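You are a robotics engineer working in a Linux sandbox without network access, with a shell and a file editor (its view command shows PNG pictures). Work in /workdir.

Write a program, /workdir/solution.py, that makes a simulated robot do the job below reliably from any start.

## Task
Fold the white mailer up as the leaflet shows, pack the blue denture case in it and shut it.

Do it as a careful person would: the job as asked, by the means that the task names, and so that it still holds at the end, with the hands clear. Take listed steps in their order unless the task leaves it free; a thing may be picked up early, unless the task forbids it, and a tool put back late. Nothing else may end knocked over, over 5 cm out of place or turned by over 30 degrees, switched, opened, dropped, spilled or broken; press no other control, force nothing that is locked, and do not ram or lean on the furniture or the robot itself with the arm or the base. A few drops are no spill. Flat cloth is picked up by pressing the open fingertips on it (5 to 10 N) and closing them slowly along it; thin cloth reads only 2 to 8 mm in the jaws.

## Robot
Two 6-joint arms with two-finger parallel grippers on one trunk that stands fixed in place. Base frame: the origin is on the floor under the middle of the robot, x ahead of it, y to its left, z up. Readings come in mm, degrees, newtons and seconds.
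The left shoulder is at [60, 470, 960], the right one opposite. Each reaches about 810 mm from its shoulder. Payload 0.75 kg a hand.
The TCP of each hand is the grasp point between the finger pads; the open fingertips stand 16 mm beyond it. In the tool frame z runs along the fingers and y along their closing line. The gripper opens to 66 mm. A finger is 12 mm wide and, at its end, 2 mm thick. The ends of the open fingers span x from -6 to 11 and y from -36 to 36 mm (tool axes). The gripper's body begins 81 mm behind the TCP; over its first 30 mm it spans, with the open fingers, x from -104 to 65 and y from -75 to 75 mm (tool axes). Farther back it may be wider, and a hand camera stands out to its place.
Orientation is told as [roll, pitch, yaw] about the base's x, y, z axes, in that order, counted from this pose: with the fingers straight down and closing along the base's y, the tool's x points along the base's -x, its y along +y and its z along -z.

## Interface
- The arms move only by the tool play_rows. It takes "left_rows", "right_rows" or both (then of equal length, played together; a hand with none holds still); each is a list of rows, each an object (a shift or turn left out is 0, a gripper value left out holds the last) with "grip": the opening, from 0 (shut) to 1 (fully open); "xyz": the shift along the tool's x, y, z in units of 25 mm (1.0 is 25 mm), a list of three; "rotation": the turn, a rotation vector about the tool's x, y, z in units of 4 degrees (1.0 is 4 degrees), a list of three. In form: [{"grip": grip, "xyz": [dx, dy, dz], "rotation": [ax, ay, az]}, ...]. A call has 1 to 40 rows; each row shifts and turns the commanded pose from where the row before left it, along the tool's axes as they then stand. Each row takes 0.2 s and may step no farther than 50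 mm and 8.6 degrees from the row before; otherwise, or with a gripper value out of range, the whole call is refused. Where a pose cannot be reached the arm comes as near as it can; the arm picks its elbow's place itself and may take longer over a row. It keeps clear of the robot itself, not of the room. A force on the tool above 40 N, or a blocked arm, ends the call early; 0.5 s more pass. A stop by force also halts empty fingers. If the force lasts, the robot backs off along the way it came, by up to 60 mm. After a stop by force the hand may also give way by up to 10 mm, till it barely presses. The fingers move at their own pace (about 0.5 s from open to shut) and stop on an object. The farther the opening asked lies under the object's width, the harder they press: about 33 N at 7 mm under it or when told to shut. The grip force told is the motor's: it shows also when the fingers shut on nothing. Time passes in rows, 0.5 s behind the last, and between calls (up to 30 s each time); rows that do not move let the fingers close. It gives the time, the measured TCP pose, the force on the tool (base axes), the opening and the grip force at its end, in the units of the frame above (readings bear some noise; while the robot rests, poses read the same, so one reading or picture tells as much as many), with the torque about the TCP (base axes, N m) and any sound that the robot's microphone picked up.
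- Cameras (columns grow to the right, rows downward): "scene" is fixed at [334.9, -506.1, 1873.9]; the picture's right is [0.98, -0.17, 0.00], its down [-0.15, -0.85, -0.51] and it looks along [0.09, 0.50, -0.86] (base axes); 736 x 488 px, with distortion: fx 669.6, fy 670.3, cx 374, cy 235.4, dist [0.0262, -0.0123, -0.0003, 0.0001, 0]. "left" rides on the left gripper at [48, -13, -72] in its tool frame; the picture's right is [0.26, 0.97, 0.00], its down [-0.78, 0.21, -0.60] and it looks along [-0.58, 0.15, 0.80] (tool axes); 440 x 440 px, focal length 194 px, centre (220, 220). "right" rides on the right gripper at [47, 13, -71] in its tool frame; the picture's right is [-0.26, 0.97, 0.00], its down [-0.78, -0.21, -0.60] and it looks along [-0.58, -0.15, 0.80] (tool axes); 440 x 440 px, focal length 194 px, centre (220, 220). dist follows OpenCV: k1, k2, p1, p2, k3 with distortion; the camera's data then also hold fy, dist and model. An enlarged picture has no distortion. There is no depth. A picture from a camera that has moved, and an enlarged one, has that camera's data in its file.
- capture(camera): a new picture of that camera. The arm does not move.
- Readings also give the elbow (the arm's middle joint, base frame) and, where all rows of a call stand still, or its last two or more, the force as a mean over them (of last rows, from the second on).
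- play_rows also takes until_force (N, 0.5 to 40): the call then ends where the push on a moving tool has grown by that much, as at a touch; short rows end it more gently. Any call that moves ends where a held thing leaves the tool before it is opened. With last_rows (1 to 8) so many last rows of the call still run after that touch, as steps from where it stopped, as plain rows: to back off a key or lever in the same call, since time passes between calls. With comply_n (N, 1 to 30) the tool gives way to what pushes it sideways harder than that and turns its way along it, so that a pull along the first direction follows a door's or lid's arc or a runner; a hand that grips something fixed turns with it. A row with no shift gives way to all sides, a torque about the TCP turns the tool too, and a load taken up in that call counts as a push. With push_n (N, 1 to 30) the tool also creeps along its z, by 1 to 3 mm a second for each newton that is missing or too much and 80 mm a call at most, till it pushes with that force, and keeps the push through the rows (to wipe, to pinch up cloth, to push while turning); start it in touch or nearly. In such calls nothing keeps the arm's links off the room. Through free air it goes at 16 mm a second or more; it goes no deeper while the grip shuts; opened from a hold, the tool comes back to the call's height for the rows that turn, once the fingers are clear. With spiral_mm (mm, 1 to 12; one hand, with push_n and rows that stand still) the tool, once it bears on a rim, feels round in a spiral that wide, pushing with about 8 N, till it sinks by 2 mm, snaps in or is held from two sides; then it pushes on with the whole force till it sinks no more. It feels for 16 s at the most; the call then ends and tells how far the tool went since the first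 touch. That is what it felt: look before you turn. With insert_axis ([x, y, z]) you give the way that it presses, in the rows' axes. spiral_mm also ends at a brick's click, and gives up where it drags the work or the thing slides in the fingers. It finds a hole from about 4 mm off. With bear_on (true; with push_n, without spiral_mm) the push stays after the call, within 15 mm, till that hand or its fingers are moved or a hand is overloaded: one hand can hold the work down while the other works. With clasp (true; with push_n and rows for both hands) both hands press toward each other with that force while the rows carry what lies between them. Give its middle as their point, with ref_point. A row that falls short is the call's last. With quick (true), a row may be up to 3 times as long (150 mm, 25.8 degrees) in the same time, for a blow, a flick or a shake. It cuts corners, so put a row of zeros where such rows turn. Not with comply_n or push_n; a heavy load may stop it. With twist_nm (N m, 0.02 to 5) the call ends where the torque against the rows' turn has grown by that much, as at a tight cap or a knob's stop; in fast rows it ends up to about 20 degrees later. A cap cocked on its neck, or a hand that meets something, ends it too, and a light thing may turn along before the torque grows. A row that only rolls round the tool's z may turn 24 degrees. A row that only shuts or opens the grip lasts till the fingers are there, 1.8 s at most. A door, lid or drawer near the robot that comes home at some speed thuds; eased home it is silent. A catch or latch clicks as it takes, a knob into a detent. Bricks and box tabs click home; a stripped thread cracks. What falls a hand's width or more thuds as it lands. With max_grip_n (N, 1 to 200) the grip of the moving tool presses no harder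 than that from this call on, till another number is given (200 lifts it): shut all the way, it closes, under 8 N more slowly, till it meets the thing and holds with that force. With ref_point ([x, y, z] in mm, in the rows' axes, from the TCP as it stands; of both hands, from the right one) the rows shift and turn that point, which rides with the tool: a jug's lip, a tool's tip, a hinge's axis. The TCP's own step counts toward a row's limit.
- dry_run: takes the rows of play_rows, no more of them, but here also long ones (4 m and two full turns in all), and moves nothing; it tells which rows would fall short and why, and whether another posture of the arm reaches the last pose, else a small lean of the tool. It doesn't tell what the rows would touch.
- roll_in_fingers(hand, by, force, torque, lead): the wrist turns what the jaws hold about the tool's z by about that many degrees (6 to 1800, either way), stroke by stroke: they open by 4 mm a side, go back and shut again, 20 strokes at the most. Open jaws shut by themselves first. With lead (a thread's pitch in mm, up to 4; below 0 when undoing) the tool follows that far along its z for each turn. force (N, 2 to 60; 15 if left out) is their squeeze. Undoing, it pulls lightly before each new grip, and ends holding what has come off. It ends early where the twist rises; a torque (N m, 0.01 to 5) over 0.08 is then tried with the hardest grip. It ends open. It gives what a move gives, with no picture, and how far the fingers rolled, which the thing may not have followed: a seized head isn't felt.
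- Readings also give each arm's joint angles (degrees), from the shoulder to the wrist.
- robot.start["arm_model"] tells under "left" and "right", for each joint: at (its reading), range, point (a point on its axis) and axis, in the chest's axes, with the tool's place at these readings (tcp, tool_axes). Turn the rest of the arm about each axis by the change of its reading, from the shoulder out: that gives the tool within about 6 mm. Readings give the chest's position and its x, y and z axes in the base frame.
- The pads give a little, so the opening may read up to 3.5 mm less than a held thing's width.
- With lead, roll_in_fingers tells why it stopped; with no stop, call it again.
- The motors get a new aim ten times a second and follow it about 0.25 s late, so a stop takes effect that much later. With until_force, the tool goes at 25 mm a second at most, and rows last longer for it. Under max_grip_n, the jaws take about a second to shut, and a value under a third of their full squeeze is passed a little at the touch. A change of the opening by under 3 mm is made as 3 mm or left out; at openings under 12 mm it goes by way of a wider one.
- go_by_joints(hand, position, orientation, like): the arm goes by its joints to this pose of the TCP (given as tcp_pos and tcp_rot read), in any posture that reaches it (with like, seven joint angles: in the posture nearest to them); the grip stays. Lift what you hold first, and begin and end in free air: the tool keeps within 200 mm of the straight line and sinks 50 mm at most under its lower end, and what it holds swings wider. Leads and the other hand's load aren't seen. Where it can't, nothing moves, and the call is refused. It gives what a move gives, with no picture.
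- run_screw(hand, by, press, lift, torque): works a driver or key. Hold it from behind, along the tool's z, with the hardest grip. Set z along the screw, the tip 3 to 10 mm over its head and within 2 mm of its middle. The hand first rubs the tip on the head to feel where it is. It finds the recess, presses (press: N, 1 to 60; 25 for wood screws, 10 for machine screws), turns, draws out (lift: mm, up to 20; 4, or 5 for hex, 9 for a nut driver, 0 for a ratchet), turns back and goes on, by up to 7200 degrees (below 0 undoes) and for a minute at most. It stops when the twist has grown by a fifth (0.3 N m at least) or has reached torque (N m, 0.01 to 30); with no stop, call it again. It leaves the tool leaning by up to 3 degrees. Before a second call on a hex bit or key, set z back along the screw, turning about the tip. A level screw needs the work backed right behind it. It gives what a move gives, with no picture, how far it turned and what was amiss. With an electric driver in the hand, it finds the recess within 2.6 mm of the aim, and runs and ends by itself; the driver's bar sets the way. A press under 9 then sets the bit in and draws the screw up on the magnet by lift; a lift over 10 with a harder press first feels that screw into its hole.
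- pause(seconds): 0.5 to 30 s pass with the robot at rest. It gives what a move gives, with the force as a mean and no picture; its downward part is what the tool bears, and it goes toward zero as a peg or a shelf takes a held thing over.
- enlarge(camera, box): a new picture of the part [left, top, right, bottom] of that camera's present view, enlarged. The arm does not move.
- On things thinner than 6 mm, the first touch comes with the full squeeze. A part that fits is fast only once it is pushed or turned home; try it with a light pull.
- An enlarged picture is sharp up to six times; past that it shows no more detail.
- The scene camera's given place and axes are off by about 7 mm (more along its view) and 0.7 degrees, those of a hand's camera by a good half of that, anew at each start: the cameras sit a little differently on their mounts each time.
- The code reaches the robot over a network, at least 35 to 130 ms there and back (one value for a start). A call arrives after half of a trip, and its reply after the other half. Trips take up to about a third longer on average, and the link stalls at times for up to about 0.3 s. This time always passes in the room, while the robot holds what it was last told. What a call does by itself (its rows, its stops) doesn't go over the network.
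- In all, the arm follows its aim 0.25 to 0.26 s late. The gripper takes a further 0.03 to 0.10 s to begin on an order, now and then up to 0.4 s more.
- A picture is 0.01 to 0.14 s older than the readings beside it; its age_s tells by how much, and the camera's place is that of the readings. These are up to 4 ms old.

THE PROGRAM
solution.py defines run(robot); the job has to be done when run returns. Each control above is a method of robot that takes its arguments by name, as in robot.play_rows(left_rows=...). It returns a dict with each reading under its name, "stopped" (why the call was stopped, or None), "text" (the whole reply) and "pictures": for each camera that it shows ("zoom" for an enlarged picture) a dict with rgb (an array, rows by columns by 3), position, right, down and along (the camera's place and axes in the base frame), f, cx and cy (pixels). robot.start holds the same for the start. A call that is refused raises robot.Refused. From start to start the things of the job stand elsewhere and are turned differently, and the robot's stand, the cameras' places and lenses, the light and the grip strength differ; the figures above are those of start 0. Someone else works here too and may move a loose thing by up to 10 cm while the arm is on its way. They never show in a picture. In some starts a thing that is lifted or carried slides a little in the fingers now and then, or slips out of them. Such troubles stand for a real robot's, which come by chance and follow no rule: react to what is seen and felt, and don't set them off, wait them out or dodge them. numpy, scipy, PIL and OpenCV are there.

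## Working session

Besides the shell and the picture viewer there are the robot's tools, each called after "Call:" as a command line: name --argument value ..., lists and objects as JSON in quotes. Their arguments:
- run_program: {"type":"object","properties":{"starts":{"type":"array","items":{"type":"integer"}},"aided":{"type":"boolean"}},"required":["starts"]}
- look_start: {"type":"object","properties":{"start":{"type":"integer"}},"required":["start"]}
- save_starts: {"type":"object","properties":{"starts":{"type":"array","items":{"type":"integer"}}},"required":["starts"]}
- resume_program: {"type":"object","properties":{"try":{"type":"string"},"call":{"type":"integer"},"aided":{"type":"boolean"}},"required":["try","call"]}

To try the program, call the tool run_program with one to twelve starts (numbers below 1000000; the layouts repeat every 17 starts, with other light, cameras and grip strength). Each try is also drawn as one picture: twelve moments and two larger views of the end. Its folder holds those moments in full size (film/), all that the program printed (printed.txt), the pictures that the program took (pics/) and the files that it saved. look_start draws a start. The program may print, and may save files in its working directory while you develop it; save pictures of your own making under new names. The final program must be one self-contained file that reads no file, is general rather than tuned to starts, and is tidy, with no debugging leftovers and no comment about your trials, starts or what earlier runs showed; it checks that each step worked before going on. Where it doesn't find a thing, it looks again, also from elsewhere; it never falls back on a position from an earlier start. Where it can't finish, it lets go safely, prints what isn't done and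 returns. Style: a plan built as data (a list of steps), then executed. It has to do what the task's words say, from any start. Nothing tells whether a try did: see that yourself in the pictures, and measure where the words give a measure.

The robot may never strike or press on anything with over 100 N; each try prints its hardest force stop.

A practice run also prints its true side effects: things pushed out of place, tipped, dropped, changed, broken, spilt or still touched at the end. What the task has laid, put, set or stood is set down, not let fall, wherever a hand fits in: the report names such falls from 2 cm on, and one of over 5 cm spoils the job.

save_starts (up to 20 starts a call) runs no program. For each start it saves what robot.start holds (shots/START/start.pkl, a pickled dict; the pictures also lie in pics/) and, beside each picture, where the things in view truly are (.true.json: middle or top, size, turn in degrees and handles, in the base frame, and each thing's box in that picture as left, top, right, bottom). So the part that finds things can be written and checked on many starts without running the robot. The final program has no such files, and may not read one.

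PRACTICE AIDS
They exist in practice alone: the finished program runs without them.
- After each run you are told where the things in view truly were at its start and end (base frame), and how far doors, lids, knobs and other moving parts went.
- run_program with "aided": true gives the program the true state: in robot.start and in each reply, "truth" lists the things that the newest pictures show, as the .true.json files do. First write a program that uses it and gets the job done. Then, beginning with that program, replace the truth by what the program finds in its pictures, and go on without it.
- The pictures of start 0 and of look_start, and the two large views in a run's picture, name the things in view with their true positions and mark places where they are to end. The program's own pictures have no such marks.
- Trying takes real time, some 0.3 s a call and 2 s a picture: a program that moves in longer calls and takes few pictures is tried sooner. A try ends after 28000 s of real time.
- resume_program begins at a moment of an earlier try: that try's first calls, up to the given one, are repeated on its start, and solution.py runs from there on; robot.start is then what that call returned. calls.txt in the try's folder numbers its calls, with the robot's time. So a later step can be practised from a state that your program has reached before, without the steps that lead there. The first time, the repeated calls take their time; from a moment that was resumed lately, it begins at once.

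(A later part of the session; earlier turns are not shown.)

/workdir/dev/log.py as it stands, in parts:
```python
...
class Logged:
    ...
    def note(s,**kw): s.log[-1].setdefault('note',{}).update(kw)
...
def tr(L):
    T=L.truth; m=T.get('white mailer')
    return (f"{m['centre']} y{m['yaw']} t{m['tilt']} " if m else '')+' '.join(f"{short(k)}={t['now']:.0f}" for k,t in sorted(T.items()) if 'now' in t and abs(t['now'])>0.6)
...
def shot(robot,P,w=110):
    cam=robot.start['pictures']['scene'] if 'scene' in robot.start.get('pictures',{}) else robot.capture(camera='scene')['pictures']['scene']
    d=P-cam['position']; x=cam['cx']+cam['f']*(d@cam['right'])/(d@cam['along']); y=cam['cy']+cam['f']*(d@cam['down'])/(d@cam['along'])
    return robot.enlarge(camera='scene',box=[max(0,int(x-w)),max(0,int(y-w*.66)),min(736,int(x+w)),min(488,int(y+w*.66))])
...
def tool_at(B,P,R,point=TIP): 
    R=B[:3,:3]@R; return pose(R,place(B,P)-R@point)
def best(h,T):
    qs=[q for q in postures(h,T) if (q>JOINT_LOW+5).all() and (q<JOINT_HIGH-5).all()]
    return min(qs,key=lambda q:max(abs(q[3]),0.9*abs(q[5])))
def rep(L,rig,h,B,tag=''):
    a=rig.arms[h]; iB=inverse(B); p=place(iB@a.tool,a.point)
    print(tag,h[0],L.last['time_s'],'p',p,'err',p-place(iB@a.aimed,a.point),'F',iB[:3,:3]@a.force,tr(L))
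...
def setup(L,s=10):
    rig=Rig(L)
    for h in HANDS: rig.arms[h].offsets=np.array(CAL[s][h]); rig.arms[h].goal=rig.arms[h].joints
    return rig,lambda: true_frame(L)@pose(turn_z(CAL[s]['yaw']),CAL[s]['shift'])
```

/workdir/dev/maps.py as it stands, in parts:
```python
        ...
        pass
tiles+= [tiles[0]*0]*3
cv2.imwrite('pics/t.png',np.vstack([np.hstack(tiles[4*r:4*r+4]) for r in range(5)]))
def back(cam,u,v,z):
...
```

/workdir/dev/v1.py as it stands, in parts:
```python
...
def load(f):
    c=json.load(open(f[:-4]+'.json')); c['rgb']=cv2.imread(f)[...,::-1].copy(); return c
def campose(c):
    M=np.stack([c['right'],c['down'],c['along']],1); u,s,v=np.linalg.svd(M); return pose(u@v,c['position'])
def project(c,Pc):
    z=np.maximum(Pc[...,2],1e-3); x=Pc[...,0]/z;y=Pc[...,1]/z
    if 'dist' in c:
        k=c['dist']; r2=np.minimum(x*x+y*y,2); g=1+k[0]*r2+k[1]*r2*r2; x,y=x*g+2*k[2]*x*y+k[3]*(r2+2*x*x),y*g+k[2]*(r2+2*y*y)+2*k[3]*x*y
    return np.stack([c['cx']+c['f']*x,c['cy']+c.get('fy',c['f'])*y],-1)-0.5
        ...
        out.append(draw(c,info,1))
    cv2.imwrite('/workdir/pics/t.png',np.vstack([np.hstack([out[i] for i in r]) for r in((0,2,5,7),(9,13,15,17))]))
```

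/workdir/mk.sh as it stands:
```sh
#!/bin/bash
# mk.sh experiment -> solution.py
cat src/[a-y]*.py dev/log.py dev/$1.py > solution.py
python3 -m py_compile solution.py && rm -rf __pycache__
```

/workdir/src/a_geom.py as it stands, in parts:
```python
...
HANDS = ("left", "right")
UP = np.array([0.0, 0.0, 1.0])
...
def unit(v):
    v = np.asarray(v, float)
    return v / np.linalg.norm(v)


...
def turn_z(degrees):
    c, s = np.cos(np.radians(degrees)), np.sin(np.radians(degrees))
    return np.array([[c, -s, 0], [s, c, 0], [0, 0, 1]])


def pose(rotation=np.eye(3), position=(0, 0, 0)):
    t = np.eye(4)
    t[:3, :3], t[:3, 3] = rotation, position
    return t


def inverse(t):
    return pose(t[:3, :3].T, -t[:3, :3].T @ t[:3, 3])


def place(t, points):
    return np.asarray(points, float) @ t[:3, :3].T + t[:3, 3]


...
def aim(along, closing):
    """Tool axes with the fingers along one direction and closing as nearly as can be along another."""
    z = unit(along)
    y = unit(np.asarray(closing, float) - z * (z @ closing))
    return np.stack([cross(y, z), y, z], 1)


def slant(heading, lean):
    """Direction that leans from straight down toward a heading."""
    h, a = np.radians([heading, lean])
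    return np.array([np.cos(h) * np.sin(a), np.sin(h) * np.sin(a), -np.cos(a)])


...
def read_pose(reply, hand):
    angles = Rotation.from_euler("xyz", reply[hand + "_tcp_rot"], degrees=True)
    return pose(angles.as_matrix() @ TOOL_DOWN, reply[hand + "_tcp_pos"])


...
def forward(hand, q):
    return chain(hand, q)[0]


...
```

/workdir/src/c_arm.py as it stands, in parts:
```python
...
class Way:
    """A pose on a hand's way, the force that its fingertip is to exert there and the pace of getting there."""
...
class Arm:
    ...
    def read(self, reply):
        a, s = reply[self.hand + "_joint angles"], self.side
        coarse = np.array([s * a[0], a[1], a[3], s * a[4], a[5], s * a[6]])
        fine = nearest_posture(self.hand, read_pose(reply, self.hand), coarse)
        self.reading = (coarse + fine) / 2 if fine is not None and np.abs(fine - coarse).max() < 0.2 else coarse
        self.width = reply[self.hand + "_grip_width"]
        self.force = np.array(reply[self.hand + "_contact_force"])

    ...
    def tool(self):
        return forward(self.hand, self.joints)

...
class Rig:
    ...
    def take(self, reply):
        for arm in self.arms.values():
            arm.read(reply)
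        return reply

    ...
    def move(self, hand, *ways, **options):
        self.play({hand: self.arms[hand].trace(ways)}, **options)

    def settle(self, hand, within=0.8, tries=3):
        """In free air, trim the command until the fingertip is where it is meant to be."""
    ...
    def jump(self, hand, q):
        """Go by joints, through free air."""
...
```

```bash
cd /workdir && python3 - <<'E'
exec(open('/workdir/dev/v1.py').read().split("if __name__")[0]); exec(open('/workdir/src/c_arm.py').read())
for run in ('017_start10','019_start10'):
  L=pickle.load(open(f'/workdir/runs/{run}/log.pkl','rb'))
  for e in L[8:]:
    r=e['reply']; T={t['name']:t for t in r['truth']}
    if 'white mailer' not in T or 'white mailer front wall' not in T or e['name']!='play_rows': continue
    m=T['white mailer']; B=pose(turn_z(m['yaw']),(*m['centre'][:2],740)); iB=inverse(B)
    t=iB@read_pose(r,'right'); F=iB[:3,:3]@r['right_contact_force']; M=iB[:3,:3]@r['right_moment']
    Fl=iB[:3,:3]@r['left_contact_force']
    print(e['n'],T['white mailer front wall']['now'],'F',F,'M',M,'lever',t[:3,:3]@[0,-33,16],'left',Fl,iB[:3,:3]@r['left_moment'])
E
```

```text
9 0.0 F [1.63 1.68 0.5 ] M [-0.01  0.02 -0.05] lever [ 21.29 -25.77 -15.08] left [-3.68  2.52 17.2 ] [0.4  0.1  0.06]
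11 0.0 F [ 0.18 -2.96  2.3 ] M [-0.06  0.01  0.  ] lever [  0.03 -13.16 -34.23] left [-3.18  1.65 17.  ] [0.37 0.1  0.03]
12 0.0 F [ 0.17 -3.46  2.  ] M [-0.04  0.03 -0.01] lever [  0.17 -12.98 -34.3 ] left [-3.13  1.93 17.2 ] [0.39 0.09 0.06]
13 0.0 F [ 0.32  1.6  -3.7 ] M [ 0.06 -0.04  0.1 ] lever [  0.11 -13.04 -34.28] left [-2.29  1.8  17.3 ] [0.38 0.1  0.05]
14 0.0 F [ 0.23  3.26 -4.  ] M [ 0.08 -0.02  0.01] lever [  0.05 -12.74 -34.39] left [-2.12  1.05 17.2 ] [0.33 0.09 0.05]
15 0.0 F [-0.34 -2.6   2.8 ] M [ 0.04 -0.06  0.  ] lever [ -0.09 -12.86 -34.34] left [-3.92  2.34 16.1 ] [0.38 0.13 0.04]
16 9.3 F [-0.01  4.44 -7.4 ] M [ 0.12 -0.01  0.01] lever [  0.15 -13.04 -34.28] left [-3.72  2.74 18.8 ] [0.41 0.12 0.07]
17 3.7 F [ 0.81 -2.99  2.6 ] M [-0.07  0.01 -0.04] lever [ -0.01 -13.04 -34.28] left [-2.09  1.69 17.1 ] [0.38 0.15 0.03]
19 12.6 F [ 0.5  -1.37 -6.  ] M [ 0.08  0.04 -0.01] lever [ -0.05 -13.34 -34.16] left [-3.33  2.03 19.  ] [0.33 0.11 0.08]
20 1.4 F [ 0.51 -2.23  1.  ] M [-0.09  0.01 -0.02] lever [  0.06 -13.16 -34.23] left [-1.26  1.06 16.6 ] [0.38 0.17 0.03]
22 14.3 F [ 0.81 -0.77 -7.8 ] M [ 0.07 -0.04  0.02] lever [  0.05 -13.76 -34.  ] left [-4.02  1.28 19.6 ] [0.31 0.14 0.05]
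23 1.5 F [ 1.67 -2.99  1.6 ] M [-0.11  0.03 -0.03] lever [  0.11 -13.04 -34.28] left [-1.12  0.18 17.4 ] [0.37 0.19 0.02]
25 20.7 F [ 1.41 -5.85 -6.4 ] M [ 0.02 -0.07  0.08] lever [ -0.11 -14.17 -33.83] left [-2.42  1.36 18.1 ] [0.33 0.17 0.14]
26 7.6 F [-0.28 -2.39  2.4 ] M [-0.08  0.03 -0.04] lever [ -0.28 -13.04 -34.28] left [-1.64  1.29 15.9 ] [0.32 0.13 0.05]
28 35.3 F [ 1.95 -5.92 -3.9 ] M [-0.02 -0.1   0.11] lever [ -0.31 -13.87 -33.95] left [-0.82  2.1  17.2 ] [0.33 0.17 0.12]
30 15.3 F [-0.49 -2.5   1.9 ] M [-0.04  0.02 -0.02] lever [ -0.41 -12.98 -34.3 ] left [-2.2   0.93 16.8 ] [0.34 0.12 0.04]
32 70.6 F [ 0.33 -6.97  2.  ] M [-0.09 -0.03  0.13] lever [ -1.11 -13.24 -34.18] left [-0.31  2.13 15.9 ] [0.34 0.11 0.05]
33 33.0 F [0.23 1.4  1.9 ] M [-0.03  0.04  0.  ] lever [ -1.42 -12.79 -34.34] left [-0.62  2.07 15.9 ] [0.34 0.09 0.01]
35 33.0 F [-0.85 -3.72  1.8 ] M [0.04 0.03 0.03] lever [ -1.12 -12.7  -34.39] left [-0.53  2.12 17.6 ] [0.34 0.09 0.02]
36 33.0 F [-0.81  3.   -2.7 ] M [-0.09  0.03 -0.02] lever [ -1.08 -12.64 -34.41] left [-0.88  1.92 16.  ] [0.38 0.09 0.05]
38 33.0 F [ 0.7  -6.41  2.1 ] M [0.24 0.03 0.11] lever [ -0.93 -12.96 -34.29] left [-0.98  2.09 17.2 ] [0.04 0.13 0.16]
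39 33.0 F [ 1.51  3.99 -2.5 ] M [-0.04 -0.01 -0.03] lever [ -1.22 -12.75 -34.37] left [-0.69  2.6  17.1 ] [0.36 0.1  0.04]
41 33.0 F [ 0.37  3.56 -1.1 ] M [ 0.06 -0.05  0.01] lever [ -1.08 -12.58 -34.43] left [-0.54  1.54 16.9 ] [0.3  0.08 0.06]
9 0.0 F [2.3  1.61 0.3 ] M [-0.01  0.04 -0.07] lever [ 21.61 -25.52 -15.07] left [ 5.9  -0.69 -1.9 ] [ 0.01  0.03 -0.01]
10 0.0 F [1.34 1.38 0.2 ] M [-0.05 -0.   -0.04] lever [ 21.61 -25.52 -15.07] left [ 4.98 -1.63 -1.6 ] [ 0.05  0.02 -0.02]
11 0.0 F [1.95 2.22 0.7 ] M [-0.03  0.04 -0.06] lever [ 21.61 -25.52 -15.07] left [ 7.59 -2.42 23.  ] [0.27 0.01 0.03]
13 0.0 F [ 0.41 -2.7   2.7 ] M [-0.05 -0.03  0.02] lever [ -0.09  -6.96 -36.01] left [ 7.01 -2.48 23.1 ] [ 0.25  0.05 -0.03]
14 0.0 F [-1.47 -2.36  2.9 ] M [-0.04 -0.04  0.03] lever [ -0.39  -6.78 -36.04] left [ 7.   -1.98 24.1 ] [ 0.24  0.06 -0.03]
15 0.0 F [-0.8  0.9 -3.4] M [ 0.05  0.07 -0.01] lever [ -0.38  -6.9  -36.02] left [ 7.14 -1.5  24.  ] [ 0.31  0.05 -0.05]
16 0.0 F [-0.03  2.86 -3.2 ] M [-0.02  0.02  0.  ] lever [ -0.17  -6.64 -36.07] left [ 7.44 -1.9  23.4 ] [0.25 0.03 0.  ]
17 0.0 F [-0.29 -2.6   2.1 ] M [ 0.06  0.06 -0.04] lever [ -0.04  -6.77 -36.04] left [ 6.69 -2.72 23.9 ] [ 0.24  0.04 -0.03]
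18 14.5 F [ 0.44 -1.42 -7.7 ] M [0.12 0.01 0.  ] lever [ -0.11  -6.52 -36.09] left [ 4.78 -0.53 26.8 ] [ 0.08  0.01 -0.07]
19 6.0 F [-0.38  1.84  0.3 ] M [-0.03  0.    0.05] lever [  0.12  -6.83 -36.03] left [ 7.47 -2.76 21.5 ] [ 0.28  0.05 -0.03]
20 31.9 F [ 0.02 -8.5  -5.9 ] M [-0.11  0.05 -0.01] lever [  0.06  -7.21 -35.96] left [ 5.1  -0.79 26.  ] [0.23 0.07 0.04]
21 18.4 F [0.38 1.16 0.8 ] M [-0.06 -0.07  0.08] lever [  0.16  -6.7  -36.06] left [ 7.   -1.98 23.3 ] [ 0.28  0.11 -0.06]
22 47.0 F [  0.61 -19.21   1.  ] M [0.38 0.07 0.05] lever [ -0.1   -7.58 -35.88] left [ 2.74  2.36 28.  ] [-0.52  0.03 -0.09]
23 24.6 F [1.05 0.76 1.1 ] M [-0.09 -0.05  0.02] lever [ -0.09  -6.58 -36.08] left [ 5.43  0.36 25.1 ] [0.35 0.14 0.04]
24 90.2 F [  0.43 -13.86   3.5 ] M [0.21 0.33 0.05] lever [ -0.32  -6.95 -36.01] left [ 2.81  2.09 25.5 ] [-0.13 -0.31 -0.19]
26 43.7 F [0.14 1.2  1.8 ] M [-0.07 -0.01  0.  ] lever [ -0.25  -6.57 -36.08] left [ 4.24  1.26 26.  ] [ 0.36  0.07 -0.01]
27 113.9 F [  0.79 -12.63   5.9 ] M [0.12 0.37 0.02] lever [ -0.56  -6.75 -36.04] left [ 2.87  2.01 24.8 ] [ 0.03 -0.43 -0.19]
28 56.3 F [-0.01  1.58  2.3 ] M [-0.07 -0.04  0.02] lever [ -0.14  -6.58 -36.08] left [ 3.97  0.09 25.5 ] [ 0.38  0.08 -0.06]
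29 125.9 F [  3.18 -23.67  14.3 ] M [0.92 0.78 0.46] lever [ -0.93  -6.46 -36.09] left [-2.06  5.73 27.4 ] [-0.8  -0.67 -0.45]
30 63.5 F [-0.54  2.05  1.9 ] M [-0.03 -0.04  0.01] lever [ -0.3   -6.38 -36.11] left [ 1.18  2.36 28.  ] [ 0.41  0.09 -0.03]
31 140.6 F [  3.66 -28.03  23.2 ] M [0.46 1.26 0.64] lever [ -1.57  -5.88 -36.17] left [-6.68  6.99 28.9 ] [-0.63 -1.17 -0.61]
32 71.5 F [0.16 1.41 2.2 ] M [-0.04 -0.01  0.  ] lever [ -0.39  -6.44 -36.1 ] left [-0.59  4.39 28.  ] [ 0.5   0.04 -0.07]
```

```bash
cd /workdir && cat >> dev/log.py <<'E'
def rebase(L,rig,up=50):
    rows={}
    for h in HANDS:
        a=rig.arms[h]; d=a.tool[:3,:3].T@[0,0,up/2/25]; rows[h+'_rows']=[{'xyz':[float(v) for v in d]}]*2
    rig.take(L.play_rows(**rows))
    for h in HANDS: rig.jump(h,rig.arms[h].joints); rig.arms[h].opening=rig.arms[h].width
PARK={'left':np.array([10,-20,110,0,80,0.]),'right':np.array([-10,-20,110,0,80,0.])}
E
cat > dev/e10.py <<'E'
def main(L):
    rig,box=setup(L); R_,L_=rig.arms['right'],rig.arms['left']
    rebase(L,rig); rig.jump('right',PARK['right']); rig.jump('left',PARK['left']); L.capture(camera='scene'); B=box()
    R2=aim(slant(-40,30),(0,1,0))
    rig.jump('left',best('left',tool_at(B,(0,130,90),R2)))
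    rig.move('left',Way(tool_at(B,(0,130,15),R2),opening=30)); rig.settle('left')
    rig.move('left',Way(tool_at(B,(0,130,9),R2),pace=6),Way(tool_at(B,(0,130,9),R2),push=-18*UP)); rep(L,rig,'left',B,'hold')
    R=aim(slant(90,45),(0,1,1)); x=22
    rig.jump('right',best('right',tool_at(B,(x,-110,100),R)))
    def at(a,f=0,off=2): 
        d=np.array([0,-np.cos(np.radians(a)),np.sin(np.radians(a))]); n=np.array([0,-d[2],d[1]])
        return Way(tool_at(B,np.array([x,-51.5,1.45])+42*d+off*n,R),pace=10,push=-f*B[:3,:3]@n,opening=0)
    rig.move('right',at(60)); rig.settle('right')
    cur=70
    for top,f,wait in ((90,2,0),(140,4,20),(150,6,0),(160,8,0),(170,10,0),(175,20,0)):
        rig.move('right',*[at(a,3) for a in np.arange(cur+10,top,10)],at(top,f)); rep(L,rig,'right',B,f'arc {top}')
        if wait: L.pause(seconds=wait); print(tr(L))
        if top==175: shot(L,B[:3,3]); L.capture(camera='left')
        cur=65
        rig.move('right',*[at(a) for a in np.arange(top-10,cur,-10)],at(cur)); rep(L,rig,'right',B,f'  back {cur}')
    rebase(L,rig,80); rig.jump('right',PARK['right'])
    cam=L.capture(camera='scene')['pictures']['scene']
    for op in (66,0):
      for name,head,roll in (('a',-45,0),('b',-45,90),('c',-45,180),('d',-45,-90)):
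        P=np.array([470,120,1000.]); v=unit(P-cam['position']); z=unit(slant(head,80)-v*(v@slant(head,80)))
        Rr=aim(z,v)@turn_z(roll); T=pose(Rr,P+60*z)
        try: q=best('left',T)
        except ValueError: print('no',roll); continue
        rig.jump('left',q); rig.move('left',Way(T,opening=op),Way(T),Way(T)); rig.settle('left')
        shot(L,P-30*z,w=125); L.note(q=L_.joints,op=op,roll=roll)
E
./mk.sh e10
```

```text
(no output)
```

Call:
resume_program --try "019_start10" --call 35 --aided true

```text
start 10: the program crashed; ended at 127 s after 27 calls; force stops 1, the hardest at 40 N; side effects: lab box front is still touched; lab box lid is still touched; picture: runs/020_start10/film.png
truly, at the start (base frame, mm): white mailer middle [429.0, 57.0, 741.0], turned -40.0 degrees; blue denture case middle [570.0, -127.0, 754.0], turned 92.0 degrees; white mailer inside top [431.0, 60.0, 743.0], turned -40.0 degrees; white mailer left back ear middle [404.0, 178.0, 741.0], turned to 0.0 degrees (shut 90.0, open 0.0); white mailer left wall top middle [325.0, 144.0, 741.0], turned to 0.0 degrees (shut 90.0, open 0.0); white mailer left outer wall middle [348.0, 125.0, 741.0], turned to -0.0 degrees (shut 90.0, open 0.0); white mailer left inner wall middle [303.0, 163.0, 741.0], turned to 0.0 degrees (shut 90.0, open 0.0); white mailer left lid wing middle [463.0, 231.0, 741.0], turned to 0.0 degrees (shut 90.0, open 0.0); white mailer back wall middle [479.0, 117.0, 741.0], turned to -0.0 degrees (shut 90.0, open 0.0); white mailer left front ear middle [305.0, 61.0, 741.0], turned to -0.0 degrees (shut 90.0, open 0.0); white mailer lid middle [528.0, 175.0, 741.0], turned to -0.0 degrees (shut 90.0, open 0.0); white mailer front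 wall middle [379.0, -2.0, 741.0], turned to 0.0 degrees (shut 90.0, open 0.0); white mailer tuck flap middle [575.0, 231.0, 741.0], turned to -0.0 degrees (shut 90.0, open 0.0); white mailer right front ear middle [454.0, -64.0, 741.0], turned to -0.0 degrees (shut 90.0, open 0.0); white mailer right back ear middle [552.0, 53.0, 741.0], turned to 0.0 degrees (shut 90.0, open 0.0); white mailer right lid wing middle [594.0, 120.0, 741.0], turned to 0.0 degrees (shut 90.0, open 0.0)
truly, at the end (base frame, mm): white mailer middle [364.0, 40.0, 741.0], turned -34.0 degrees; blue denture case middle [571.0, -131.0, 754.0], turned 96.0 degrees; white mailer inside top [366.0, 43.0, 743.0], turned -34.0 degrees; white mailer front wall middle [347.0, 15.0, 758.0], turned to 142.1 degrees (shut 90.0, open 0.0); white mailer lid middle [451.0, 168.0, 741.0], turned to 0.0 degrees (shut 90.0, open 0.0); white mailer back wall middle [408.0, 105.0, 741.0], turned to -0.0 degrees (shut 90.0, open 0.0); white mailer right front ear middle [425.0, -43.0, 761.0], turned to -12.1 degrees (shut 90.0, open 0.0); white mailer left lid wing middle [380.0, 217.0, 742.0], turned to 0.1 degrees (shut 90.0, open 0.0); white mailer tuck flap middle [492.0, 228.0, 742.0], turned to 0.1 degrees (shut 90.0, open 0.0); white mailer right lid wing middle [522.0, 120.0, 742.0], turned to 0.2 degrees (shut 90.0, open 0.0); white mailer right outer wall middle [451.0, -19.0, 742.0], turned to 0.0 degrees (shut 90.0, open 0.0); white mailer left back ear middle [327.0, 158.0, 742.0], turned to 0.2 degrees (shut 90.0, open 0.0); white mailer left front ear middle [265.0, 66.0, 761.0], turned to -12.1 degrees (shut 90.0, open 0.0); white mailer right back ear middle [487.0, 49.0, 742.0], turned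 to 0.5 degrees (shut 90.0, open 0.0); white mailer right wall top middle [476.0, -36.0, 742.0], turned to 0.0 degrees (shut 90.0, open 0.0); white mailer left outer wall middle [277.0, 99.0, 742.0], turned to 0.0 degrees (shut 90.0, open 0.0)
truly, parts that move: white mailer left back ear turns from 90 (shut) to 0 (open) degrees: 0 at the start, 0 to 0.2 on the way, 0.2 at the end; white mailer left wall top turns from 90 (shut) to 0 (open) degrees: 0 at the start, 0 to 0 on the way, 0 at the end; white mailer left outer wall turns from 90 (shut) to 0 (open) degrees: -0 at the start, -0 to 1.1 on the way, 0 at the end; white mailer left inner wall turns from 90 (shut) to 0 (open) degrees: 0 at the start, 0 to 0 on the way, 0 at the end; white mailer left lid wing turns from 90 (shut) to 0 (open) degrees: 0 at the start, 0 to 0.1 on the way, 0.1 at the end; white mailer back wall turns from 90 (shut) to 0 (open) degrees: -0 at the start, -0 to 4.7 on the way, -0 at the end; white mailer left front ear turns from 90 (shut) to 0 (open) degrees: -0 at the start, -12.1 to -0 on the way, -12.1 at the end; white mailer lid turns from 90 (shut) to 0 (open) degrees: -0 at the start, -0.1 to -0 on the way, 0 at the end
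hold l 79.7 p [  0.  132.   11.1] err [0.  2.  2.1] F [-1.9 -0.8 23.7] [356.0, 30.0, 742.0] y-34.0 t0 fw=71 lfe=-2 rfe=-2
arc 90 r 87.8 p [ 21.6 -52.4  45. ] err [-0.4  1.1  1.5] F [ 0.4 -5.3  1.7] [356.0, 30.0, 742.0] y-34.0 t1 bw=1 fw=92 lfe=-2 rfe=-2
  back 65 r 89.0 p [ 20.3 -69.7  38.8] err [-1.7  1.3  0.1] F [-0.4  4.8 -3. ] [356.0, 30.0, 742.0] y-34.0 t0 fw=72 lfe=-2 rfe=-2
arc 140 r 91.1 p [ 19.2 -21.8  30.6] err [-2.8 -1.2  0.6] F [ 0.4 -7.9  5.8] [356.0, 30.0, 741.0] y-34.0 t0 fw=137 lfe=-2 rfe=-2
[356.0, 30.0, 741.0] y-34.0 t0 fw=140 lfe=-7 rfe=-7
  back 65 r 113.8 p [ 21.7 -70.3  40. ] err [-0.3  0.7  1.3] F [ 0.4  4.  -3.6] [356.0, 30.0, 742.0] y-34.0 t0 fw=82 lfe=-2 rfe=-2
arc 150 r 116.2 p [ 18.6 -17.1  28.3] err [-3.4 -1.   4.1] F [  0.6 -17.5  17.6] [357.0, 31.0, 741.0] y-34.0 t0 fw=142 lfe=-7 rfe=-7
  back 65 r 118.6 p [ 21.9 -69.4  40.1] err [-0.1  1.6  1.5] F [-0.7  3.6 -2.8] [357.0, 31.0, 742.0] y-34.0 t0 fw=83 lfe=-2 rfe=-2
arc 160 r 121.1 p [ 21.6 -12.1  26.7] err [-0.4  0.6  9. ] F [  0.6 -22.5  24.7] [360.0, 34.0, 741.0] y-34.0 t0 fw=144 lfe=-9 rfe=-9
  back 65 r 123.7 p [ 23.1 -70.7  39. ] err [1.1 0.4 0.3] F [-0.1  3.  -3.5] [360.0, 34.0, 742.0] y-34.0 t0 fw=84 lfe=-2 rfe=-2
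   >> 27 ['stopped in row 11 (right hand): the force on the tool passed its limit at 40 N (the readings are from after the stop); the commanded pose is now the measured one']
Traceback (most recent call last):
  File "solution.py", line 448, in run
    try: main(L)
         ~~~~^^^
  File "solution.py", line 485, in main
    rig.move('right',*[at(a,3) for a in np.arange(cur+10,top,10)],at(top,f)); rep(L,rig,'right',B,f'arc {top}')
    ~~~~~~~~^^^^^^^^^^^^^^^^^^^^^^^^^^^^^^^^^^^^^^^^^^^^^^^^^^^^^^^^^^^^^^^^
  File "solution.py", line 392, in move
    self.play({hand: self.arms[hand].trace(ways)}, **options)
    ~~~~~~~~~^^^^^^^^^^^^^^^^^^^^^^^^^^^^^^^^^^^^^^^^^^^^^^^^
  File "solution.py", line 389, in play
    raise Failure("an arm was stopped on its way")
<run_path>.Failure: an arm was stopped on its way
```

```bash
cd /workdir && python3 - <<'E'
s=open('dev/e10.py').read()
s=s.replace("((90,2,0),(140,4,20),(150,6,0),(160,8,0),(170,10,0),(175,20,0))","((138,4,3),(138,4,6),(138,4,12),(138,4,24),(138,4,48),(138,4,96))")
s=s.replace("if wait: L.pause(seconds=wait); print(tr(L))","for k in range(-(-wait//24)): L.pause(seconds=min(24,wait))\n        print('   held',wait,tr(L))")
s=s.replace("    rebase(L,rig,80)","    for k in range(3): L.pause(seconds=30); print(tr(L))\n    rebase(L,rig,80)")
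open('dev/e10.py','w').write(s)
E
./mk.sh e10
```

```text
(no output)
```

Call:
resume_program --try "019_start10" --call 35 --aided true

```text
start 10: the program ran to its end; ended at 449 s after 93 calls; force stops 0; side effects: none; picture: runs/021_start10/film.png
truly, at the start (base frame, mm): white mailer middle [429.0, 57.0, 741.0], turned -40.0 degrees; blue denture case middle [570.0, -127.0, 754.0], turned 92.0 degrees; white mailer inside top [431.0, 60.0, 743.0], turned -40.0 degrees; white mailer left back ear middle [404.0, 178.0, 741.0], turned to 0.0 degrees (shut 90.0, open 0.0); white mailer left wall top middle [325.0, 144.0, 741.0], turned to 0.0 degrees (shut 90.0, open 0.0); white mailer left outer wall middle [348.0, 125.0, 741.0], turned to -0.0 degrees (shut 90.0, open 0.0); white mailer left inner wall middle [303.0, 163.0, 741.0], turned to 0.0 degrees (shut 90.0, open 0.0); white mailer left lid wing middle [463.0, 231.0, 741.0], turned to 0.0 degrees (shut 90.0, open 0.0); white mailer back wall middle [479.0, 117.0, 741.0], turned to -0.0 degrees (shut 90.0, open 0.0); white mailer left front ear middle [305.0, 61.0, 741.0], turned to -0.0 degrees (shut 90.0, open 0.0); white mailer lid middle [528.0, 175.0, 741.0], turned to -0.0 degrees (shut 90.0, open 0.0); white mailer front wall middle [379.0, -2.0, 741.0], turned to 0.0 degrees (shut 90.0, open 0.0); white mailer tuck flap middle [575.0, 231.0, 741.0], turned to -0.0 degrees (shut 90.0, open 0.0); white mailer right front ear middle [454.0, -64.0, 741.0], turned to -0.0 degrees (shut 90.0, open 0.0); white mailer right back ear middle [552.0, 53.0, 741.0], turned to 0.0 degrees (shut 90.0, open 0.0); white mailer right lid wing middle [594.0, 120.0, 741.0], turned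 to 0.0 degrees (shut 90.0, open 0.0)
truly, at the end (base frame, mm): white mailer middle [352.0, 34.0, 742.0], turned -32.0 degrees; blue denture case middle [571.0, -131.0, 754.0], turned 96.0 degrees; white mailer inside top [354.0, 38.0, 743.0], turned -32.0 degrees; white mailer right back ear middle [475.0, 47.0, 742.0], turned to 0.5 degrees (shut 90.0, open 0.0); white mailer right lid wing middle [507.0, 120.0, 742.0], turned to 0.1 degrees (shut 90.0, open 0.0); white mailer right outer wall middle [441.0, -22.0, 742.0], turned to 0.0 degrees (shut 90.0, open 0.0); white mailer right wall top middle [466.0, -38.0, 742.0], turned to 0.0 degrees (shut 90.0, open 0.0); white mailer back wall middle [394.0, 101.0, 742.0], turned to -0.0 degrees (shut 90.0, open 0.0); white mailer lid middle [434.0, 165.0, 742.0], turned to 0.0 degrees (shut 90.0, open 0.0); white mailer right inner wall middle [490.0, -53.0, 742.0], turned to 0.0 degrees (shut 90.0, open 0.0); white mailer right front ear middle [404.0, -66.0, 766.0], turned to -2.2 degrees (shut 90.0, open 0.0); white mailer tuck flap middle [473.0, 226.0, 742.0], turned to 0.0 degrees (shut 90.0, open 0.0); white mailer front wall middle [322.0, -13.0, 767.0], turned to 79.5 degrees (shut 90.0, open 0.0); white mailer left lid wing middle [362.0, 212.0, 742.0], turned to 0.1 degrees (shut 90.0, open 0.0); white mailer left back ear middle [311.0, 151.0, 742.0], turned to 0.2 degrees (shut 90.0, open 0.0); white mailer left outer wall middle [263.0, 91.0, 742.0], turned to -0.0 degrees (shut 90.0, open 0.0)
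truly, parts that move: white mailer left back ear turns from 90 (shut) to 0 (open) degrees: 0 at the start, 0 to 0.2 on the way, 0.2 at the end; white mailer left wall top turns from 90 (shut) to 0 (open) degrees: 0 at the start, 0 to 0 on the way, 0 at the end; white mailer left outer wall turns from 90 (shut) to 0 (open) degrees: -0 at the start, -0 to 1.1 on the way, -0 at the end; white mailer left inner wall turns from 90 (shut) to 0 (open) degrees: 0 at the start, 0 to 0 on the way, -0 at the end; white mailer left lid wing turns from 90 (shut) to 0 (open) degrees: 0 at the start, 0 to 0.1 on the way, 0.1 at the end; white mailer back wall turns from 90 (shut) to 0 (open) degrees: -0 at the start, -0 to 4.7 on the way, -0 at the end; white mailer left front ear turns from 90 (shut) to 0 (open) degrees: -0 at the start, -10.3 to -0 on the way, -2.2 at the end; white mailer lid turns from 90 (shut) to 0 (open) degrees: -0 at the start, -0.1 to -0 on the way, 0 at the end
hold l 79.5 p [ -0.7 132.5  11. ] err [-0.7  2.5  2. ] F [-0.1 -1.9 20.6] [356.0, 29.0, 742.0] y-34.0 t0 fw=71 lfe=-2 rfe=-2
arc 138 r 88.8 p [ 19.7 -23.2  30.8] err [-2.3 -1.6 -0.2] F [-0.4 -5.2  4.5] [356.0, 29.0, 741.0] y-34.0 t0 fw=135 lfe=-2 rfe=-2
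   held 3 [356.0, 30.0, 741.0] y-34.0 t0 fw=136 lfe=-2 rfe=-2
  back 65 r 94.6 p [ 21.7 -69.9  39.3] err [-0.3  1.2  0.7] F [ 0.2  4.1 -3.1] [356.0, 30.0, 742.0] y-34.0 t0 fw=76 lfe=-2 rfe=-2
arc 138 r 96.9 p [ 19.7 -21.6  31.4] err [-2.3 -0.   0.3] F [ 0.2 -5.7  4.1] [356.0, 30.0, 741.0] y-34.0 t0 fw=136 lfe=-2 rfe=-2
   held 6 [356.0, 30.0, 741.0] y-34.0 t0 fw=136 lfe=-2 rfe=-2
  back 65 r 105.6 p [ 21.9 -70.7  40.6] err [-0.1  0.4  2. ] F [-0.6  2.9 -1.9] [356.0, 30.0, 742.0] y-34.0 t0 fw=78 lfe=-2 rfe=-2
arc 138 r 107.8 p [ 19.  -21.   32.9] err [-3.   0.6  1.9] F [-0.3 -4.4  5.5] [356.0, 30.0, 741.0] y-34.0 t0 fw=135 lfe=-2 rfe=-2
   held 12 [356.0, 30.0, 741.0] y-34.0 t0 fw=136 lfe=-2 rfe=-2
  back 65 r 122.6 p [ 21.7 -69.2  41.1] err [-0.3  1.8  2.5] F [-0.6  3.7 -3.3] [356.0, 30.0, 742.0] y-34.0 t0 fw=79 lfe=-2 rfe=-2
arc 138 r 124.8 p [ 18.6 -21.4  32.2] err [-3.4  0.2  1.1] F [ 1.1 -5.3  4.5] [356.0, 30.0, 741.0] y-34.0 t0 fw=135 lfe=-2 rfe=-2
   held 24 [356.0, 30.0, 741.0] y-34.0 t0 fw=137 lfe=-4 rfe=-4
  back 65 r 151.5 p [ 19.8 -69.5  39.8] err [-2.2  1.6  1.1] F [-0.7  3.  -3.8] [356.0, 30.0, 742.0] y-34.0 t0 fw=80 lfe=-2 rfe=-2
arc 138 r 153.6 p [ 18.4 -22.5  32.4] err [-3.6 -0.9  1.4] F [-0.4 -4.7  4.8] [356.0, 30.0, 741.0] y-34.0 t0 fw=134 lfe=-2 rfe=-2
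   held 48 [356.0, 30.0, 741.0] y-34.0 t0 fw=137 lfe=-3 rfe=-3
  back 65 r 205.1 p [ 19.2 -71.   40.7] err [-2.8  0.1  2.1] F [ 0.3  3.8 -2.9] [356.0, 30.0, 742.0] y-34.0 t0 fw=80 lfe=-2 rfe=-2
arc 138 r 207.2 p [ 18.5 -22.3  32.4] err [-3.5 -0.7  1.3] F [-0.8 -4.2  4.2] [356.0, 30.0, 741.0] y-34.0 t0 fw=134 lfe=-2 rfe=-2
   held 96 [356.0, 30.0, 741.0] y-34.0 t0 fw=136 lfe=-3 rfe=-3
  back 65 r 307.6 p [ 21.4 -71.2  39.7] err [-0.6 -0.2  1. ] F [-0.6  3.3 -2.3] [356.0, 30.0, 742.0] y-34.0 t0 fw=80 lfe=-2 rfe=-2
[356.0, 30.0, 742.0] y-34.0 t0 fw=80 lfe=-2 rfe=-2
[356.0, 30.0, 742.0] y-34.0 t0 fw=80 lfe=-2 rfe=-2
[356.0, 30.0, 742.0] y-34.0 t0 fw=80 lfe=-2 rfe=-2
   >> 43 ["right hand out of reach, approached as far as the arm can: row 2 (row 2: the arm can't take that pose from this posture; short by 5.0 mm and 0.0 degrees)"]
```

```bash
cd /workdir && cat > dev/sil.py <<'E'
exec(open('/workdir/dev/v1.py').read().split("if __name__")[0])
run='021_start10'; L=pickle.load(open(f'/workdir/runs/{run}/log.pkl','rb'))
files=sorted(glob.glob(f'/workdir/runs/{run}/pics/*zoom*.png')); E=[e for e in L if e['name']=='enlarge']; files=files[-len(E):]
out=[]
for f,e in zip(files,E):
    if 'note' not in e: continue
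    c=load(f); C=campose(c); T=forward('left',e['note']['q']); roll=e['note']['roll']; s=2.2
    U,Z=np.meshgrid(np.arange(-130,100,1/s),np.arange(-230,30,1/s))
    P=np.stack([U,0*U,Z],-1) if roll in(0,180) else np.stack([0*U,U+15,Z],-1)
    uv=project(c,place(inverse(C)@T,P)).astype(np.float32)
    im=cv2.remap(c['rgb'][...,::-1].copy(),uv[...,0],uv[...,1],cv2.INTER_LINEAR); im=(255*(im/255.)**0.55).astype(np.uint8)
    o=0 if roll in(0,180) else 15
    for u in range(-120,101,20):
        x=int((u-o+130)*s); cv2.line(im,(x,0),(x,6),(0,255,255)); cv2.putText(im,str(u),(x-10,18),0,.35,(0,255,255))
        for z in range(-220,21,20): cv2.circle(im,(x,int((z+230)*s)),1,(0,0,255) if u and z else (0,255,0),-1)
    for z in range(-200,21,20): cv2.putText(im,str(z),(0,int((z+230)*s)+4),0,.35,(0,255,255))
    cv2.putText(im,f"{roll} {e['note']['op']}",(400,560),0,.5,(0,255,0)); out.append(im)
print(len(out))
cv2.imwrite('/workdir/pics/t.png',np.vstack([np.hstack(out[:3]),np.hstack(out[3:6])]))
E
python3 dev/sil.py
```

```text
8
```

View /workdir/pics/t.png

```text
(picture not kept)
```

```bash
cd /workdir && sed -i 's/^s=0.3/s=0.33/; s/tiles+= \[tiles\[0\]\*0\]\*3/tiles+=[tiles[0]*0]*3/; s/np.hstack(tiles\[4\*r:4\*r+4\]) for r in range(5)/np.hstack(tiles[5*r:5*r+5]) for r in range(4)/' dev/maps.py && python3 dev/maps.py | tail -17
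```

```text
0 [ 334.9 -506.1 1873.9] 670 (488, 736) [274.8, 91.0, 1065.8] [326.1, -715.8, 1019.5] 960.0 [1.0, 0.6, -0.3]
1 [ 647.9 -248.5 1677.3] 602 (488, 736) [336.1, 108.6, 991.1] [390.8, -211.6, 969.0] 959.9 [1.0, 0.8, -0.1]
2 [ 403.4 -395.3 1868.5] 670 (488, 736) [401.0, 404.7, 1046.0] [388.0, -622.3, 992.9] 960.0 [0.2, 1.1, -0.1]
3 [ 352.9 -107.1 1711.2] 524 (488, 736) [383.7, 231.4, 1049.0] [345.6, -65.2, 999.1] 959.9 [0.8, 1.0, -0.3]
4 [ 407.5 -312.7 1906.3] 670 (488, 736) [385.2, 313.8, 983.9] [387.0, -622.5, 956.5] 959.8 [0.5, 1.0, -0.1]
5 [ 296.6  109.1 1733.1] 520 (488, 736) [406.4, 411.2, 1064.5] [348.5, -49.6, 1016.9] 960.1 [0.3, 1.0, -0.1]
6 [ 383.9  -49.  1651.6] 655 (488, 736) [423.6, 370.5, 1026.8] [342.6, -78.5, 970.8] 959.9 [0.2, 1.2, -0.1]
7 [ 578.  -239.8 1651.5] 524 (488, 736) [363.7, 204.1, 990.8] [316.4, -156.8, 1025.8] 959.8 [0.7, 0.9, -0.2]
8 [ 335.2   58.4 1741.7] 489 (488, 736) [328.8, 316.9, 1044.3] [287.2, -7.8, 1040.9] 959.9 [0.6, 1.0, -0.1]
9 [ 304.5 -471.8 1872.5] 670 (488, 736) [326.3, 136.2, 1003.9] [322.1, -719.3, 992.0] 959.9 [1.0, 0.8, -0.2]
10 [ 318.2  -82.7 1757.2] 552 (488, 736) [372.7, 188.7, 991.9] [332.5, -117.2, 1039.5] 960.0 [0.8, 0.8, -0.2]
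11 [ 379.9 -148.5 1624. ] 670 (488, 736) [367.9, 284.5, 980.6] [344.4, -70.5, 963.5] 960.0 [0.7, 1.0, -0.2]
12 [ 243.8  -21.5 1914.9] 670 (488, 736) [319.8, 478.7, 998.2] [409.5, -558.4, 931.4] 960.0 [0.0, 0.9, 0.0]
13 [ 333.5 -283.2 1939.5] 670 (488, 736) [354.8, 220.6, 1017.6] [373.5, -649.4, 973.2] 959.8 [0.7, 0.8, -0.2]
14 [-140.7  319.2 1453.7] 616 (488, 736) [401.2, 258.3, 1012.4] [347.7, -54.9, 1032.7] 960.0 [0.7, 1.0, -0.2]
15 [ 170.8 -594.  1486. ] 670 (488, 736) [351.4, 35.7, 1016.3] [338.6, -244.6, 1072.9] 959.9 [1.2, 0.8, -0.3]
16 [ 398.4 -165.9 1630.8] 614 (488, 736) [364.0, 351.7, 1010.6] [348.3, -46.0, 972.4] 960.0 [0.3, 1.0, -0.1]
```

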